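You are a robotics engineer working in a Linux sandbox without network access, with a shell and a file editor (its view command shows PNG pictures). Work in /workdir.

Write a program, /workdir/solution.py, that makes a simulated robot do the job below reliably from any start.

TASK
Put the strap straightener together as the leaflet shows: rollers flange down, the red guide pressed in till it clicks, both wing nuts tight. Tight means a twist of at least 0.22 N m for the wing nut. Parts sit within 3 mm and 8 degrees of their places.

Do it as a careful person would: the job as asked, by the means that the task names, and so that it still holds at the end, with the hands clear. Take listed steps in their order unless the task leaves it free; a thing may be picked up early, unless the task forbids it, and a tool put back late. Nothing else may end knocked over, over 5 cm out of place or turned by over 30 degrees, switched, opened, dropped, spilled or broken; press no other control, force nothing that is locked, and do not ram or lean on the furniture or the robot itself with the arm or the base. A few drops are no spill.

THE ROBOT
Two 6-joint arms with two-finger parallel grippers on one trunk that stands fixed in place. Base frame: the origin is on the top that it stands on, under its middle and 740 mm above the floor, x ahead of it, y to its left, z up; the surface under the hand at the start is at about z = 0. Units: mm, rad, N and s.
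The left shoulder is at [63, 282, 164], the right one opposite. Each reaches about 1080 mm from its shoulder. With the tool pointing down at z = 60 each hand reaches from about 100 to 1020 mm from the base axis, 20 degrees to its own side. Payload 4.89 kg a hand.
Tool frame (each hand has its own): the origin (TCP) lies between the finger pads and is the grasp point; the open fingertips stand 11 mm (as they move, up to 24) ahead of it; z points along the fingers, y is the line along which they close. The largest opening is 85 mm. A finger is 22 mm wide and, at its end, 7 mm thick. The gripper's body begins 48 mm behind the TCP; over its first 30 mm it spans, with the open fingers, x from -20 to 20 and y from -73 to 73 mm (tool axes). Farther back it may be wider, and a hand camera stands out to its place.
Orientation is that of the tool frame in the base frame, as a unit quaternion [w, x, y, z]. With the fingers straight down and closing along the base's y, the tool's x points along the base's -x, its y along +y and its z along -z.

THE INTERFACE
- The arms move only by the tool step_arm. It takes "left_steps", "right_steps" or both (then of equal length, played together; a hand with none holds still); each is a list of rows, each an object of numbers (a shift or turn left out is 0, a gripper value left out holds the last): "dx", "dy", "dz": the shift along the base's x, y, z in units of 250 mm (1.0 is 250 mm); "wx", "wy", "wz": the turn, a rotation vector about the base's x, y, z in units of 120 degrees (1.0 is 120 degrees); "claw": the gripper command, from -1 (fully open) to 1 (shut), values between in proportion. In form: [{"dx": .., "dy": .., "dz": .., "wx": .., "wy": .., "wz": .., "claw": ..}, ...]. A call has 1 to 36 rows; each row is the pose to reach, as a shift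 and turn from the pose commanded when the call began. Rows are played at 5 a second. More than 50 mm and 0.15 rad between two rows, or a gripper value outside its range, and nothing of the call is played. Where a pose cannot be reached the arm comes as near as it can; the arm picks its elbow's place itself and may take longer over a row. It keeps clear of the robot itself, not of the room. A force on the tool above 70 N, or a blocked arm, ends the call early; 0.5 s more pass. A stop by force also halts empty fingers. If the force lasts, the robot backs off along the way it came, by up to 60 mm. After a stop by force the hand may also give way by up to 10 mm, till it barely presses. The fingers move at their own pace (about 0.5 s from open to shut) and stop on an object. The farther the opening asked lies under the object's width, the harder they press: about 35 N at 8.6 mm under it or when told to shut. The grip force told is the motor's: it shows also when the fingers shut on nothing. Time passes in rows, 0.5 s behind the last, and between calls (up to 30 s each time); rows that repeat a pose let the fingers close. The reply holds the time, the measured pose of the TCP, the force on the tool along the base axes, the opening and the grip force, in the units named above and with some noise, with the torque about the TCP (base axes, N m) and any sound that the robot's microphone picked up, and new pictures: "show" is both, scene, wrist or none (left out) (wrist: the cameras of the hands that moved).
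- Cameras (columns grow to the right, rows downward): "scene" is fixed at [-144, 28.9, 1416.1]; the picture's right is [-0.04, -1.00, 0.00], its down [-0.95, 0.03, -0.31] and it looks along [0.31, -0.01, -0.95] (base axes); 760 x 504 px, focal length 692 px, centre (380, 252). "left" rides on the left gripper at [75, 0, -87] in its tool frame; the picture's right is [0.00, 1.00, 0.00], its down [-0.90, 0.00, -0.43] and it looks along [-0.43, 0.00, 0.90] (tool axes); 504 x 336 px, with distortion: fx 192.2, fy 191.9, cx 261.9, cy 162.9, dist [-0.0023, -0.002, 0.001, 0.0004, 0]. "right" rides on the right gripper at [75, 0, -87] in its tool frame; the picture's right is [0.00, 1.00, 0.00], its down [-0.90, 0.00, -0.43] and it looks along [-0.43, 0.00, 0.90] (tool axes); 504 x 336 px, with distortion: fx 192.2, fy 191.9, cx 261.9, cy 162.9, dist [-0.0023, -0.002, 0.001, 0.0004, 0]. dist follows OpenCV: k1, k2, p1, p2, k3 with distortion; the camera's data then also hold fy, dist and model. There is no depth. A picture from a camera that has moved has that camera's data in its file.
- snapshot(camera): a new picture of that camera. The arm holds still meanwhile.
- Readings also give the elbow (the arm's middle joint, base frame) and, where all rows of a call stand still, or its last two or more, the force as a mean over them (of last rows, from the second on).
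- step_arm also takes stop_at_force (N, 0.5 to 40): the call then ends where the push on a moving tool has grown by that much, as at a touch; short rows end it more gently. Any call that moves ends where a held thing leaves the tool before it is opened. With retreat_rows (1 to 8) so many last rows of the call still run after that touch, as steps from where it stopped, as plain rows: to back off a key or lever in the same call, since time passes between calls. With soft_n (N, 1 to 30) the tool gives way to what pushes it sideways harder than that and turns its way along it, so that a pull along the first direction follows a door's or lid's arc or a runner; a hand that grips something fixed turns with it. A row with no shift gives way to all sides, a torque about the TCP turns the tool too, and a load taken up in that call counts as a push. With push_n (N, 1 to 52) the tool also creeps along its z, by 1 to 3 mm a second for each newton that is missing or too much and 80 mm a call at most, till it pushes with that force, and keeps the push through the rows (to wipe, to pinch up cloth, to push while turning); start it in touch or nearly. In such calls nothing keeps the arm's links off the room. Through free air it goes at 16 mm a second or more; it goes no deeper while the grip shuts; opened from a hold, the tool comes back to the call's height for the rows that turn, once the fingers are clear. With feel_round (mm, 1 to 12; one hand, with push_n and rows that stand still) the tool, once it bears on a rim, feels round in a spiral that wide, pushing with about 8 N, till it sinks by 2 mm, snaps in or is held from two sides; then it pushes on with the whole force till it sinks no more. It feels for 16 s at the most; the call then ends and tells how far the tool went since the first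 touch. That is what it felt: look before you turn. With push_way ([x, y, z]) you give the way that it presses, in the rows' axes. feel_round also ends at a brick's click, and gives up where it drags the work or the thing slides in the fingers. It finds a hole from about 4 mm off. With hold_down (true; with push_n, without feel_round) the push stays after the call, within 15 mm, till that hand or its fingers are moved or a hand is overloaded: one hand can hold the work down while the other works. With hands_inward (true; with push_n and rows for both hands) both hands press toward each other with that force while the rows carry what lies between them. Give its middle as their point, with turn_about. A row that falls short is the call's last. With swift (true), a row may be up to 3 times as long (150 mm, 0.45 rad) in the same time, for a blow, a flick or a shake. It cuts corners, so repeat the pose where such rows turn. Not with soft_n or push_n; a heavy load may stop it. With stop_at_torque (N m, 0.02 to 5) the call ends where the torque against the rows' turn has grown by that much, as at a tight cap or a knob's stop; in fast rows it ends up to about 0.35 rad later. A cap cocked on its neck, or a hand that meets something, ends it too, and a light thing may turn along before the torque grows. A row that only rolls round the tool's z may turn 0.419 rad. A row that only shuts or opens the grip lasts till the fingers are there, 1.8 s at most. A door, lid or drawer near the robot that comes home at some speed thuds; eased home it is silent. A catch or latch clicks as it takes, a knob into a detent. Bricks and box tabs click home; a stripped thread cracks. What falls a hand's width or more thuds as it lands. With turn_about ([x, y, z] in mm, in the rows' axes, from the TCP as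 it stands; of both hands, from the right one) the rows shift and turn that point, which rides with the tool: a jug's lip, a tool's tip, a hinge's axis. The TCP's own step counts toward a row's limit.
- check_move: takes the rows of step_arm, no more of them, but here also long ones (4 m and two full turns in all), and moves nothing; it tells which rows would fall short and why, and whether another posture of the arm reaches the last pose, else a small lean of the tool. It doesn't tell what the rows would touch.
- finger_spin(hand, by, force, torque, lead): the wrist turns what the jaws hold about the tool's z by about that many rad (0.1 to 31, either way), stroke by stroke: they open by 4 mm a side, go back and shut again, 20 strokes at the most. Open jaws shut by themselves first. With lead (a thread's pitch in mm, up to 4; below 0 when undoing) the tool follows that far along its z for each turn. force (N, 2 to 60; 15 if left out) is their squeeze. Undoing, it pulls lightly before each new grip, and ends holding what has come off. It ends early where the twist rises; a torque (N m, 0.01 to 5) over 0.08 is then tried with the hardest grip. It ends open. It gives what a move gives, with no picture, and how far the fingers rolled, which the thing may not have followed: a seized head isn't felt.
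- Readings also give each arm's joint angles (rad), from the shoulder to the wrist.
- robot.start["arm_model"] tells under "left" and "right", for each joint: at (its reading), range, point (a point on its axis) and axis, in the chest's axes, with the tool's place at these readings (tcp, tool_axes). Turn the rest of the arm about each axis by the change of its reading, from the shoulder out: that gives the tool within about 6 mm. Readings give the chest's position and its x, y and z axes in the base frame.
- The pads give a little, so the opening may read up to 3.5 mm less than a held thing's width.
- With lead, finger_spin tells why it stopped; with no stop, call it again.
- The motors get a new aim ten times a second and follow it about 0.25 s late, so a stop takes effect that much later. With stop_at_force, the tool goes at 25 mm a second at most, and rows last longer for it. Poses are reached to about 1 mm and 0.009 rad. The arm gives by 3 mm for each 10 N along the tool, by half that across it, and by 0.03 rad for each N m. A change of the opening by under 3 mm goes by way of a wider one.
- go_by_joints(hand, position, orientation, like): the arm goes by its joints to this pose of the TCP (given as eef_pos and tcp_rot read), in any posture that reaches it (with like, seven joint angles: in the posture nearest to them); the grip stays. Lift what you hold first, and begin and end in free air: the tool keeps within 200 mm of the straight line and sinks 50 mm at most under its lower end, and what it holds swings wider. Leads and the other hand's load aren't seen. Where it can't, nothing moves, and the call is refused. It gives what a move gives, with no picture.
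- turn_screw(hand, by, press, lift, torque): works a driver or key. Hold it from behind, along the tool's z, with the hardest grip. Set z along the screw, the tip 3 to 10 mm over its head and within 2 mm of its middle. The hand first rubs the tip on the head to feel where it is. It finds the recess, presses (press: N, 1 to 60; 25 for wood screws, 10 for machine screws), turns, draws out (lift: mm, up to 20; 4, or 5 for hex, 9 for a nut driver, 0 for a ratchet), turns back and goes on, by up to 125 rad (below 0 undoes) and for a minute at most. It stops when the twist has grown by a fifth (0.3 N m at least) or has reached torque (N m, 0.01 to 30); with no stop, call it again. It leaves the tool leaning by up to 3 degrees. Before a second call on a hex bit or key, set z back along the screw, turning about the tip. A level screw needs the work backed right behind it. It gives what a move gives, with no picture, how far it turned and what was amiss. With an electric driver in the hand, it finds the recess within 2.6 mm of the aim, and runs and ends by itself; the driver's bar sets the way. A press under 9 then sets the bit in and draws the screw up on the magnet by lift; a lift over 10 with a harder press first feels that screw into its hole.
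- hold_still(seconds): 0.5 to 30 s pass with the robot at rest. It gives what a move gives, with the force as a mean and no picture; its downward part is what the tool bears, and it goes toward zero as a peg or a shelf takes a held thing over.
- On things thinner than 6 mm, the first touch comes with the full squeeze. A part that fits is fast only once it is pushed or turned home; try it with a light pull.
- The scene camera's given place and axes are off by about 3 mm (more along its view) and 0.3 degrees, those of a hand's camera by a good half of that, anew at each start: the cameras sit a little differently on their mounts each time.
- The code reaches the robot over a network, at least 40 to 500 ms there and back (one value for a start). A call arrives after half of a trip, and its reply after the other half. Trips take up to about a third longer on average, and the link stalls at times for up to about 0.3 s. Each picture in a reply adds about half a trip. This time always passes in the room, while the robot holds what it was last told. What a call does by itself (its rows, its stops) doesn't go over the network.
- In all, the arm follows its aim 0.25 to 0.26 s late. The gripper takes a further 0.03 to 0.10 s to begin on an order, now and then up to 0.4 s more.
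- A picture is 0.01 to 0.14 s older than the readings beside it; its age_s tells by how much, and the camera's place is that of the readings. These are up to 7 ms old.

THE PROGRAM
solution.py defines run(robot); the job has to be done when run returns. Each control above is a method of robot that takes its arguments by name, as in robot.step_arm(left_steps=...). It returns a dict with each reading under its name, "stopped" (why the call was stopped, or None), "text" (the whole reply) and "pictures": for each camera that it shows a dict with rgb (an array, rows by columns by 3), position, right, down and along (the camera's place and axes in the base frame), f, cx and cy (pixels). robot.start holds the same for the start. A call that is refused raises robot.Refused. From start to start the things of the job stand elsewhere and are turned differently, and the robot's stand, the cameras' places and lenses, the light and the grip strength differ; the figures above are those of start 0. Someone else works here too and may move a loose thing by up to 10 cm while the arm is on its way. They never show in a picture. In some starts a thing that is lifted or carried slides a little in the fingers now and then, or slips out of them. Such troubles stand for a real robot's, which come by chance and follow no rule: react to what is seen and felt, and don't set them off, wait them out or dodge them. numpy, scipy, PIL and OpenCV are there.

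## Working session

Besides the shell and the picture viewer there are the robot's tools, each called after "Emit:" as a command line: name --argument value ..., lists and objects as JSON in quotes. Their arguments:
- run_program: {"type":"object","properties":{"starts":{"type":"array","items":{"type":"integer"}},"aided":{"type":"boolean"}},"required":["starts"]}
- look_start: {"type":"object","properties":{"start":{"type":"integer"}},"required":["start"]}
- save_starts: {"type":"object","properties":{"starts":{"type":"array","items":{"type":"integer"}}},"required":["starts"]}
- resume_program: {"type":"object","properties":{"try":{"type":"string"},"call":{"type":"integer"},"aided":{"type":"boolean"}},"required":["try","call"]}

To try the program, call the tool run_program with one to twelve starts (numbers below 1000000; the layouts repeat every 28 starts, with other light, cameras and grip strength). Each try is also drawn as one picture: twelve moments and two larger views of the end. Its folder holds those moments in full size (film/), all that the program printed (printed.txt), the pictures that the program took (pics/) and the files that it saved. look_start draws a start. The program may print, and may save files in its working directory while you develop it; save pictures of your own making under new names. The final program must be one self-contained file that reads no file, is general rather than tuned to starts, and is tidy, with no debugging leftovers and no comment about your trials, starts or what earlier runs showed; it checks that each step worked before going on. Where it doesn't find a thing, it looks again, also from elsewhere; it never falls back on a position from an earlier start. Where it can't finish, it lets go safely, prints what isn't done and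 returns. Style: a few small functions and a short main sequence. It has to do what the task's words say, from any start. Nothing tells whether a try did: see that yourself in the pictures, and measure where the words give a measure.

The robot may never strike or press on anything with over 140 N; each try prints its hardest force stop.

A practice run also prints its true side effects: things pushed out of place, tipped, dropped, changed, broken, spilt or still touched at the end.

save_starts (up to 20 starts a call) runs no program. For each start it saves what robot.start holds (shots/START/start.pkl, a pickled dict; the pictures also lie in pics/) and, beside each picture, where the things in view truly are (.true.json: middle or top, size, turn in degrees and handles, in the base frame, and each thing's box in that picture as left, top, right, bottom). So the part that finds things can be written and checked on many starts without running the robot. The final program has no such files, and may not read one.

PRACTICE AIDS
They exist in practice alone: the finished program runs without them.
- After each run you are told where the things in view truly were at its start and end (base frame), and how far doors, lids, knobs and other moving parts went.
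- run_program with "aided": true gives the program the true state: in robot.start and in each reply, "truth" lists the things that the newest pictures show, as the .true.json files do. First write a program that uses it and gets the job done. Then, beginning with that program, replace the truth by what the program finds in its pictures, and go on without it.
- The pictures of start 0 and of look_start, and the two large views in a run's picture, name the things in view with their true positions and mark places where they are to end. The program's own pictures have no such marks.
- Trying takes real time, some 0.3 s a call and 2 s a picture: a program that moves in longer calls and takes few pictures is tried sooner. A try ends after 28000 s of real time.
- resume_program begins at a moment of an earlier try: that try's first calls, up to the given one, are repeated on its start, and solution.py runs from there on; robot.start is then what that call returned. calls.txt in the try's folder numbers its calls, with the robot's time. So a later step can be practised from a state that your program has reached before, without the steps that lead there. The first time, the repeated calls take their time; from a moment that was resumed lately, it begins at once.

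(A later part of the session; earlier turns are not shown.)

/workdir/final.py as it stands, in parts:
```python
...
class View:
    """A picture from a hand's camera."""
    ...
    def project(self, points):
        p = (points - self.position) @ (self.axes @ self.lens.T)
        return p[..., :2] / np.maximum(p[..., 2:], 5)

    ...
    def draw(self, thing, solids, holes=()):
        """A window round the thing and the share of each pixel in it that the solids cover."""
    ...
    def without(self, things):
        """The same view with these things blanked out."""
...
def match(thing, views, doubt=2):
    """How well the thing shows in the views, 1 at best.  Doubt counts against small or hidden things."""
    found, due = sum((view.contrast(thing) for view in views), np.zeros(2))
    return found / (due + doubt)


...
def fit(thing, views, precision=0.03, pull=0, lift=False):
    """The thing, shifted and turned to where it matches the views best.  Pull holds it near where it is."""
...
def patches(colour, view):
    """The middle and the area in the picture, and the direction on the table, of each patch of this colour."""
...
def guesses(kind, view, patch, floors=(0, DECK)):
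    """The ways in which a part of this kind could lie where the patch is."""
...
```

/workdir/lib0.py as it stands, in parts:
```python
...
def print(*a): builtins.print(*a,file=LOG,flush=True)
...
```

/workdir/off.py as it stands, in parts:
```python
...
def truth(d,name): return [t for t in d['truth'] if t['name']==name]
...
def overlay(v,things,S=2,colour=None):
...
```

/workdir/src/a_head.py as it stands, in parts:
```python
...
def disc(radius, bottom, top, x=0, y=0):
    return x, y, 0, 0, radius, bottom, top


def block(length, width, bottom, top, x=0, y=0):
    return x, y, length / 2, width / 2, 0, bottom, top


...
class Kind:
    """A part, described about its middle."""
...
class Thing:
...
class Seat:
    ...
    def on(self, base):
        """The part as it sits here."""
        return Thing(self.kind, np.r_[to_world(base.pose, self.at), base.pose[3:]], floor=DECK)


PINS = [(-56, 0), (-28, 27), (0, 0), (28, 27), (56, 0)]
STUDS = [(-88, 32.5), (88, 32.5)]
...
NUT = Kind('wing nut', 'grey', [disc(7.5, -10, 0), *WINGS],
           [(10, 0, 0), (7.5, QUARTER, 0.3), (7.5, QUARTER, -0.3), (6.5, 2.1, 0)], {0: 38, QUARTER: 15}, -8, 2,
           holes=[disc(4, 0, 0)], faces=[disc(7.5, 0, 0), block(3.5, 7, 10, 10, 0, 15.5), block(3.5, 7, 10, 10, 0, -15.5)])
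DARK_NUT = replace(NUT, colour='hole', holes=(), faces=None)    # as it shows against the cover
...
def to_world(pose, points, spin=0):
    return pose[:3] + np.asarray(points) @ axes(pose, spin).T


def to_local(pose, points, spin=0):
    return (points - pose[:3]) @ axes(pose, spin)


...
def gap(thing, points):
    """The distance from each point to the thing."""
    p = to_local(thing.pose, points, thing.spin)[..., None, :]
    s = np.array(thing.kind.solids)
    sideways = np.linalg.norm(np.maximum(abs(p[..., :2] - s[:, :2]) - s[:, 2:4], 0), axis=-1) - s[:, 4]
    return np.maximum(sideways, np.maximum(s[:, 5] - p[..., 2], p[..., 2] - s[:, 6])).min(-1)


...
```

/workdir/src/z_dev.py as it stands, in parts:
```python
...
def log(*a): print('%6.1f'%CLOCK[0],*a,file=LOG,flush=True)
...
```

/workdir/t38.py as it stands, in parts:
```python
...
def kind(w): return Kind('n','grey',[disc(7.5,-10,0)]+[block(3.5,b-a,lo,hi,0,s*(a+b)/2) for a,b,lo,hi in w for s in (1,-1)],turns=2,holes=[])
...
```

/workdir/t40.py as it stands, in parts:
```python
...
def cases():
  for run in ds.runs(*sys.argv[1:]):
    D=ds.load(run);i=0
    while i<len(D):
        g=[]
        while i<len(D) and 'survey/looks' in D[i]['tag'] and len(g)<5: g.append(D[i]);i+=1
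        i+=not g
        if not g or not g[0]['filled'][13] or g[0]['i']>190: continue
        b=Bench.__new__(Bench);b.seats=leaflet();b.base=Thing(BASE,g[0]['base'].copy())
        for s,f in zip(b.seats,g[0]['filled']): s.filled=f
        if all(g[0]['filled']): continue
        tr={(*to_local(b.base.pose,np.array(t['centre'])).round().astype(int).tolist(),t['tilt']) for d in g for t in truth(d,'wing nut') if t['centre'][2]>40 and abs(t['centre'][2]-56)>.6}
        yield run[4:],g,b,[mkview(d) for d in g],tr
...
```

View /workdir/v/a.png

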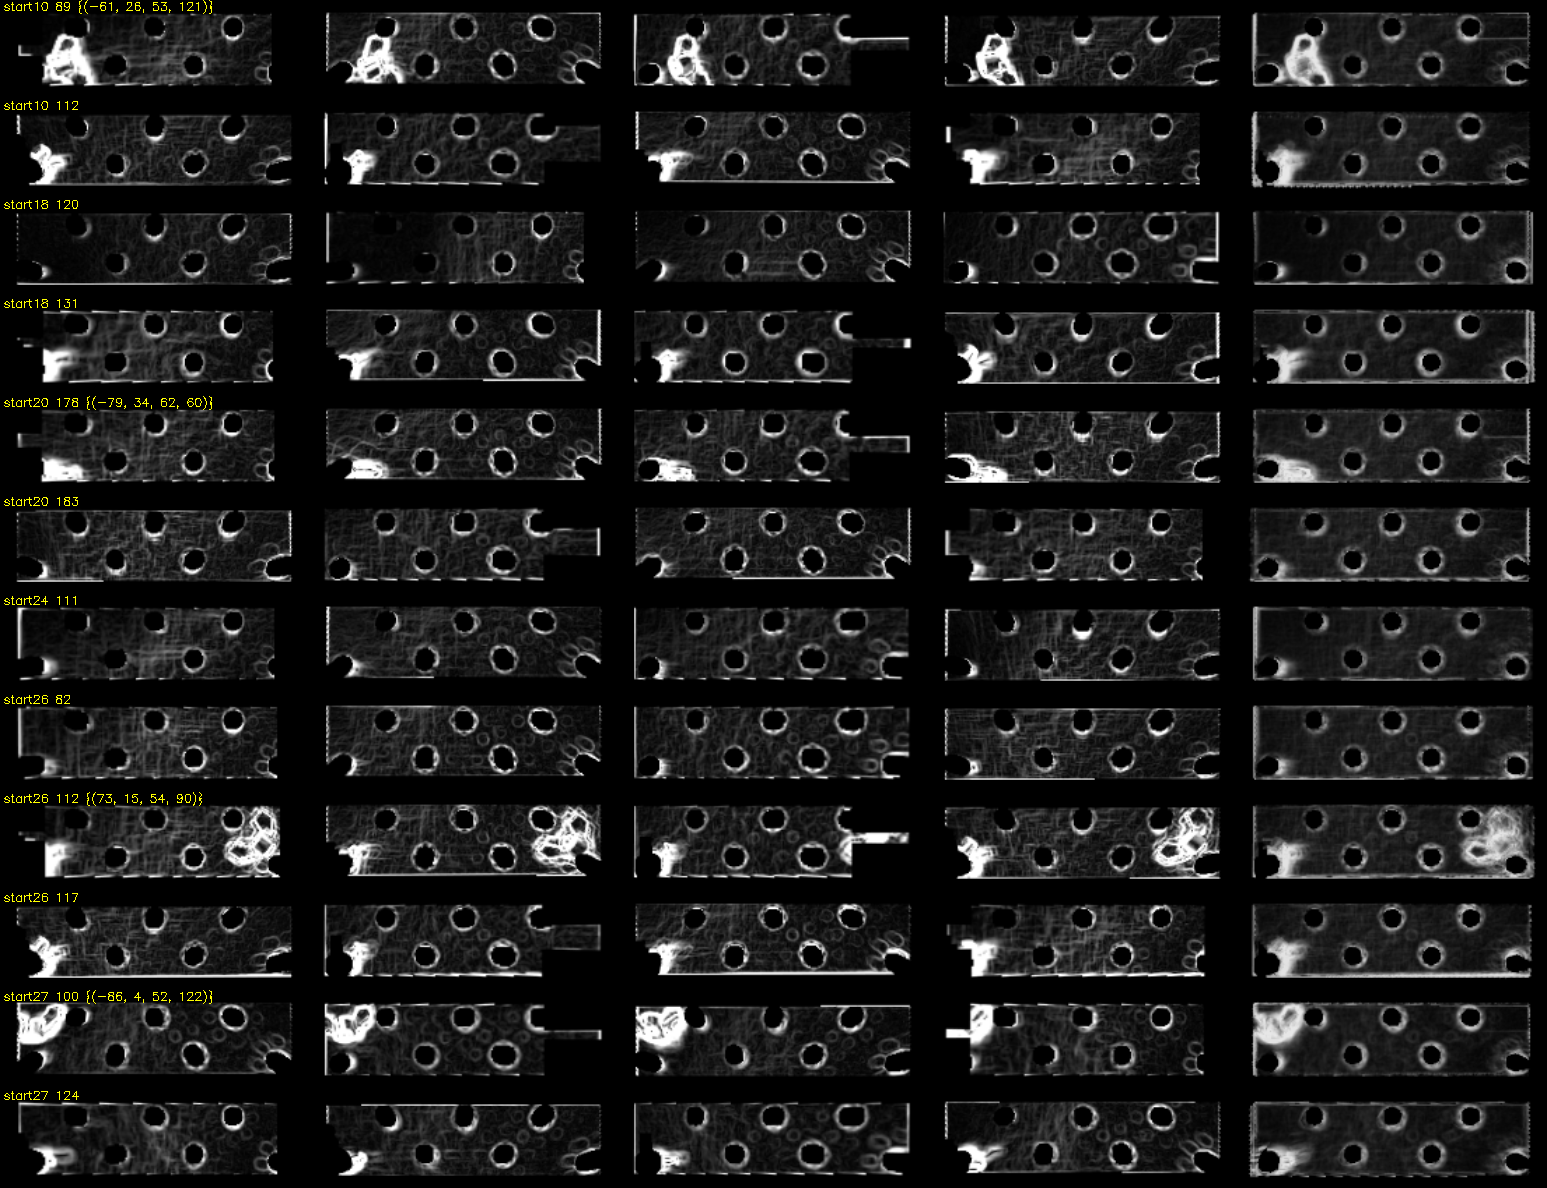

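```bash
cd /workdir && cat > t41.py <<'E'
from t40 import *
import itertools
C=list(cases())
def run(thr,cl,er,show=False):
  out=[];ims=[]
  for name,g,b,views,tr in C:
    cover=b.seats[13].on(b.base)
    things=[Thing(Kind('x','x',[disc(7,46,53,*p) for p in PINS]+[disc(7,46,60,*p) for p in STUDS]+[disc(20,46,66,*s.at[:2]) for s in b.seats[14:] if s.filled]),b.base.pose)]
    V=[]
    for v in views:
        if not hasattr(v,'e'):
            rgb=cv2.undistort(v.d['pic']['rgb'],v.lens,np.array(v.d['pic']['dist']));L=np.log(rgb.astype(np.float32).mean(-1)+10)
            v.e=np.hypot(cv2.Sobel(L,-1,1,0),cv2.Sobel(L,-1,0,1))/8
        v=v.without(things);win,c=v.draw(cover,[block(198,49,3,3)]);m=np.zeros_like(v.e);m[win]=c>.99;v.valid*=m
        v.maps=dict(v.maps,hole=cv2.erode(cv2.dilate(np.clip(v.e/thr,0,1),np.ones((cl,cl))),np.ones((er,er))));V.append(v)
    P=[(v,p) for v in V for p in patches('hole',v)]
    ways=[w for v,p in P for w in guesses(DARK_NUT,v,p,(46,))]
    ways=sorted(ways,key=lambda w:-match(w,V,12))[:6]
    w=max((fit(w,V,.1,.002,lift=True) for w in ways),key=lambda w:match(w,V,12),default=None)
    if w and tr: out.append('%s %.2f %s t%.0f y%.0f %s'%(name,w.score,(to_local(b.base.pose,w.pose[:3])-list(tr)[0][:3]).round(),np.degrees(w.pose[4]),np.degrees(w.pose[3]),[t['yaw'] for t in truth(g[1],'wing nut') if t['tilt']>10]))
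    elif w or tr: out.append('%s:%.2f'%(name[5:],w.score if w else -1))
    if tr and w:
        row=[]
        for v in V:
            I=overlay(v,[w],4,'hole');u=(v.project(w.pose[:3])*4).astype(int);I=cv2.copyMakeBorder(I,400,400,400,400,0);row.append(I[u[1]+260:u[1]+540,u[0]+260:u[0]+540])
        ims.append(np.hstack(row+[row[0]*0]*(5-len(row))))
  print(thr,cl,er,' | '.join(out))
  if show: cv2.imwrite('v/a.png',np.vstack(ims))
for a in ((.06,7,9),(.1,7,9),(.1,5,7),(.15,7,9),(.15,9,11)): run(*a,show=a==(.1,7,9))
E
python3 t41.py 028
```

```text
0.06 7 9 start10 0.20 [ 0. -0.  1.] t90 y-88 [-20.0] | 18:0.01 | start20 0.31 [11.  1. -6.] t0 y30 [-91.0] | 20:0.00 | 26:0.02 | start26 0.12 [-5. -2. -1.] t120 y164 [39.0] | start27 0.18 [4. 1. 0.] t120 y-7 [-62.0]
0.1 7 9 start10 0.22 [-5.  2.  1.] t90 y92 [-20.0] | 18:0.00 | start20 0.39 [13.  6. -6.] t0 y40 [-91.0] | 20:0.10 | 26:0.01 | start26 0.18 [-5. -5.  2.] t0 y-80 [39.0] | start27 0.21 [3. 1. 0.] t120 y353 [-62.0]
0.1 5 7 start10 0.23 [-1. -1.  0.] t90 y180 [-20.0] | start20 0.38 [12.  6. -8.] t0 y41 [-91.0] | start26 0.20 [-5. -5.  2.] t0 y-84 [39.0] | start27 0.27 [1. 6. 3.] t0 y29 [-62.0]
0.15 7 9 start10 0.22 [-5.  2.  1.] t90 y456 [-20.0] | start20 0.45 [12.  6. -6.] t0 y222 [-91.0] | 20:0.06 | 26:0.01 | start26 0.13 [ 3.  8. -1.] t90 y50 [39.0] | start27 0.25 [0. 6. 3.] t0 y30 [-62.0]
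0.15 9 11 start10 0.22 [-5.  2. -0.] t120 y95 [-20.0] | 18:0.00 | start20 0.45 [12.  6. -5.] t0 y221 [-91.0] | 20:-0.00 | 26:0.01 | start26 0.12 [-1.  2. -3.] t120 y-41 [39.0] | 26:0.00 | 26:0.01 | start27 0.22 [ 2.  1. -0.] t120 y354 [-62.0]
```

View /workdir/v/a.png

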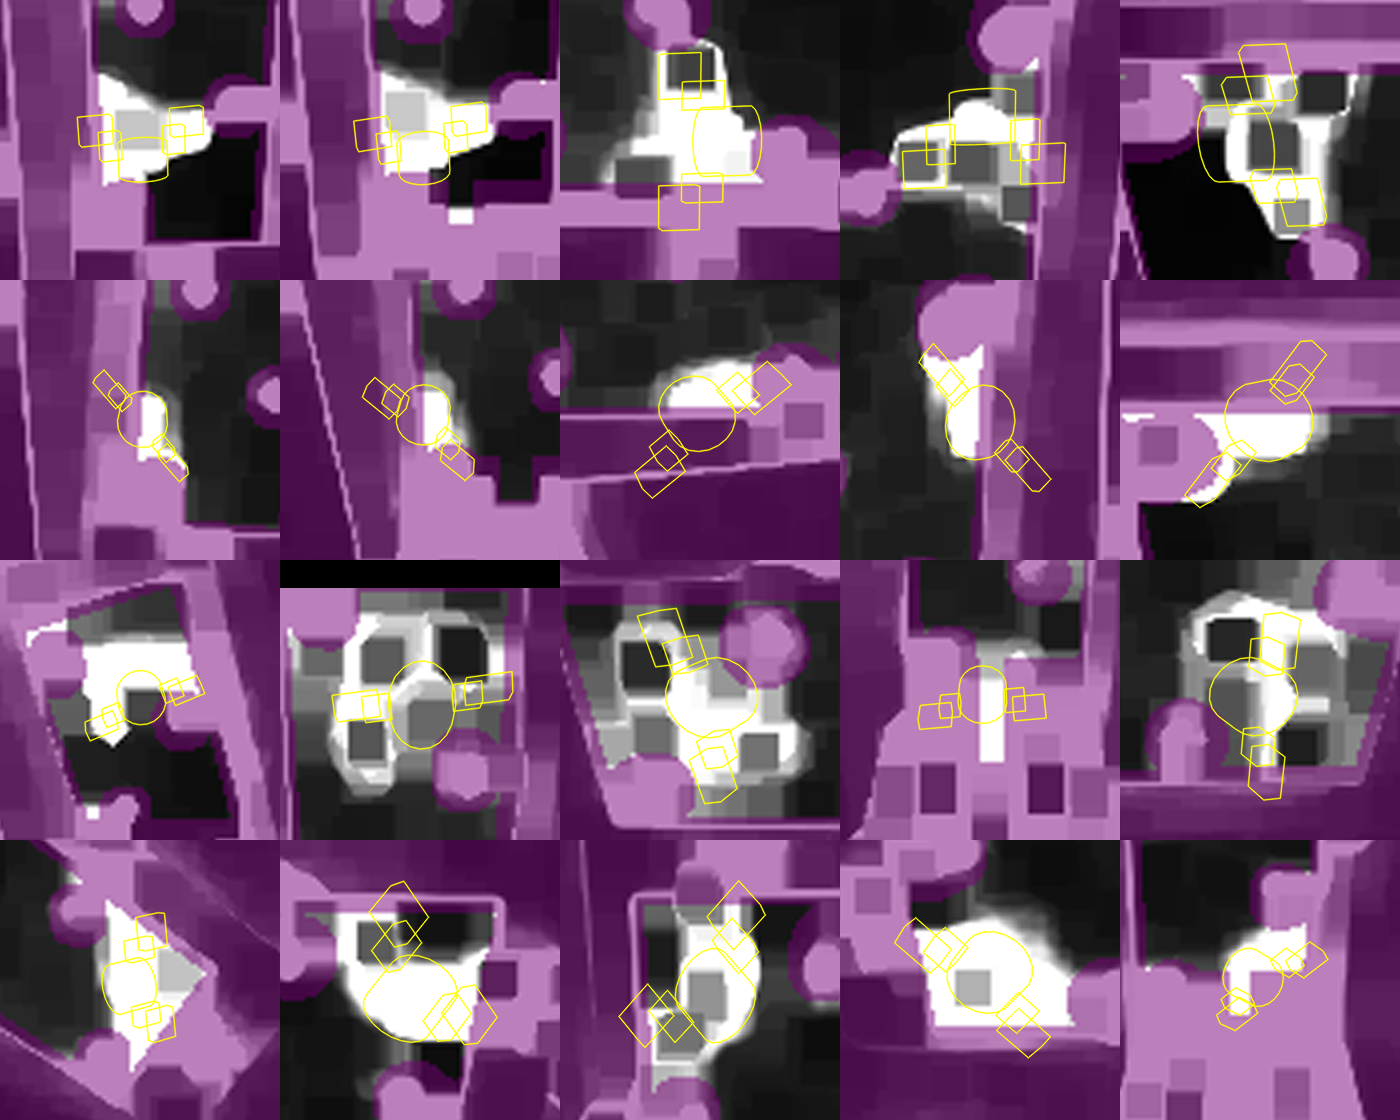

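```bash
cd /workdir && cat > t41.py <<'E'
from t40 import *
C=list(cases())
def edges(self,thing):
    window, cover = self.draw(thing, thing.kind.solids)
    if min(cover.shape)<2: return np.zeros(2)
    normal = np.dstack(np.gradient(cover)) * self.valid[window][..., None]
    return np.array([abs((normal * self.slopes[window]).sum(-1)).sum(), np.linalg.norm(normal, axis=-1).sum()])
View.contrast=edges
def run(thr,show=False):
  out=[];ims=[]
  for name,g,b,views,tr in C:
    cover=b.seats[13].on(b.base);t0=time.time()
    known=Thing(Kind('x','x',[disc(5,46,53,*p) for p in PINS]+[disc(5,46,60,*p) for p in STUDS]+[disc(20,46,66,*s.at[:2]) for s in b.seats[14:] if s.filled]),b.base.pose)
    V=[]
    for v in views:
        if not hasattr(v,'e'):
            rgb=cv2.undistort(v.d['pic']['rgb'],v.lens,np.array(v.d['pic']['dist']));v.e=np.dstack(np.gradient(cv2.GaussianBlur(np.log(rgb.astype(np.float32).mean(-1)+10),(3,3),0)))
        v=v.without([known]);v.slopes=v.e/np.maximum(thr,np.linalg.norm(v.e,axis=-1,keepdims=True));V.append(v)
    pts=to_world(cover.pose,list(product(range(-96,97,2),range(-22,23,2),[7])));pts=pts[gap(known,pts)>4]
    px=[np.clip(v.project(pts).round(),0,[503,335]).astype(int)[:,::-1].T for v in V]
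    W=np.array([v.valid[tuple(p)] for v,p in zip(V,px)]);E=np.array([np.linalg.norm(v.slopes[tuple(p)],axis=-1) for v,p in zip(V,px)])
    busy=pts[(E*W).sum(0)/(W.sum(0)+.5)>.5]
    if len(busy)<8: out.append('%d%s'%(len(busy),'MISS'*bool(tr)));continue
    c=np.median(busy,axis=0)
    ways=[Thing(DARK_NUT,np.r_[c[0]+x,c[1]+y,46+h,k*np.pi/8,t],s,46) for h,t,s in NUT.rests for k in range(16 if t else 8) for x,y in product((-6,0,6),repeat=2)]
    ways=sorted(ways,key=lambda w:-match(w,V,12))[:12]
    ws=sorted((fit(w,V,.1,lift=True) for w in ways),key=lambda w:-match(w,V,12));w=ws[0]
    if tr: out.append('\n  %s n%d %.0fs %s %s t%.0f s%.1f y%.0f %s'%(name,len(busy),time.time()-t0,np.round([x.score for x in ws[:5]],2),(to_local(b.base.pose,w.pose[:3])-list(tr)[0][:3]).round(),np.degrees(w.pose[4]),w.spin,np.degrees(w.pose[3]),[(t['yaw'],t['tilt']) for t in truth(g[1],'wing nut') if t['tilt']>10]))
    else: out.append('FALSE%s:%d:%.2f'%(name[5:],len(busy),w.score))
    if tr:
        row=[]
        for v in V:
            I=overlay(v,[w],4);u=(v.project(w.pose[:3])*4).astype(int);I=cv2.copyMakeBorder(I,400,400,400,400,0);row.append(I[u[1]+260:u[1]+540,u[0]+260:u[0]+540])
        ims.append(np.hstack(row+[row[0]*0]*(5-len(row))))
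  print(thr,' | '.join(out))
  if show: cv2.imwrite('v/a.png',np.vstack(ims))
for a in (.04,.07,.12): run(a,show=a==.07)
E
python3 t41.py 028
```

```text
0.04 FALSE10:49:0.51 | 
  start10 n222 2s [0.77 0.72 0.72 0.69 0.69] [-1. -0. -0.] t120 s0.0 y72 [(-20.0, 121)] | FALSE10:31:0.39 | FALSE10:41:0.41 | 7 | 4 | FALSE18:20:0.44 | FALSE18:68:0.34 | FALSE20:61:0.51 | 
  start20 n128 3s [0.68 0.68 0.68 0.68 0.67] [14.  6. -6.] t0 s0.0 y13 [(-91.0, 60)] | FALSE20:70:0.49 | FALSE24:50:0.57 | FALSE26:51:0.44 | FALSE26:64:0.49 | FALSE26:54:0.46 | 
  start26 n317 2s [0.73 0.67 0.67 0.66 0.66] [-1. -1. -0.] t90 s0.3 y310 [(39.0, 90)] | FALSE26:48:0.43 | FALSE26:48:0.40 | FALSE26:46:0.38 | FALSE26:22:0.39 | FALSE27:79:0.37 | 
  start27 n249 2s [0.8  0.8  0.7  0.7  0.69] [1. 1. 0.] t120 s0.0 y28 [(-62.0, 122)] | FALSE27:40:0.43 | FALSE27:36:0.42 | FALSE27:53:0.41
0.07 5 | 
  start10 n155 2s [0.73 0.68 0.67 0.63 0.62] [-0. -0. -0.] t120 s0.0 y72 [(-20.0, 121)] | 4 | 0 | 0 | 0 | 3 | FALSE18:22:0.47 | FALSE20:10:0.47 | 
  start20 n80 3s [0.61 0.6  0.58 0.59 0.58] [ 0.  2. -9.] t0 s0.0 y170 [(-91.0, 60)] | FALSE20:13:0.19 | FALSE24:15:0.48 | FALSE26:8:0.44 | FALSE26:10:0.43 | FALSE26:10:0.40 | 
  start26 n187 2s [0.65 0.59 0.58 0.57 0.57] [-1. -0. -0.] t90 s0.3 y310 [(39.0, 90)] | 7 | 3 | 2 | 2 | 6 | 
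  start27 n164 2s [0.76 0.65 0.64 0.65 0.65] [ 1.  1. -0.] t120 s0.0 y28 [(-62.0, 122)] | 0 | 1 | FALSE27:22:0.36
0.12 1 | 
  start10 n103 2s [0.66 0.66 0.59 0.59 0.59] [-0. -0. -0.] t120 s0.0 y72 [(-20.0, 121)] | 0 | 0 | 0 | 0 | 0 | 6 | 0 | 
  start20 n48 3s [0.54 0.52 0.51 0.51 0.51] [ -2.   0. -11.] t120 s0.0 y172 [(-91.0, 60)] | 0 | 2 | 1 | 1 | 0 | 
  start26 n82 3s [0.53 0.47 0.48 0.47 0.46] [-1. -1. -0.] t90 s0.3 y310 [(39.0, 90)] | 1 | 0 | 0 | 1 | 0 | 
  start27 n126 2s [0.7  0.57 0.57 0.55 0.57] [1. 1. 0.] t120 s0.0 y28 [(-62.0, 122)] | 0 | 0 | FALSE27:11:0.32
```

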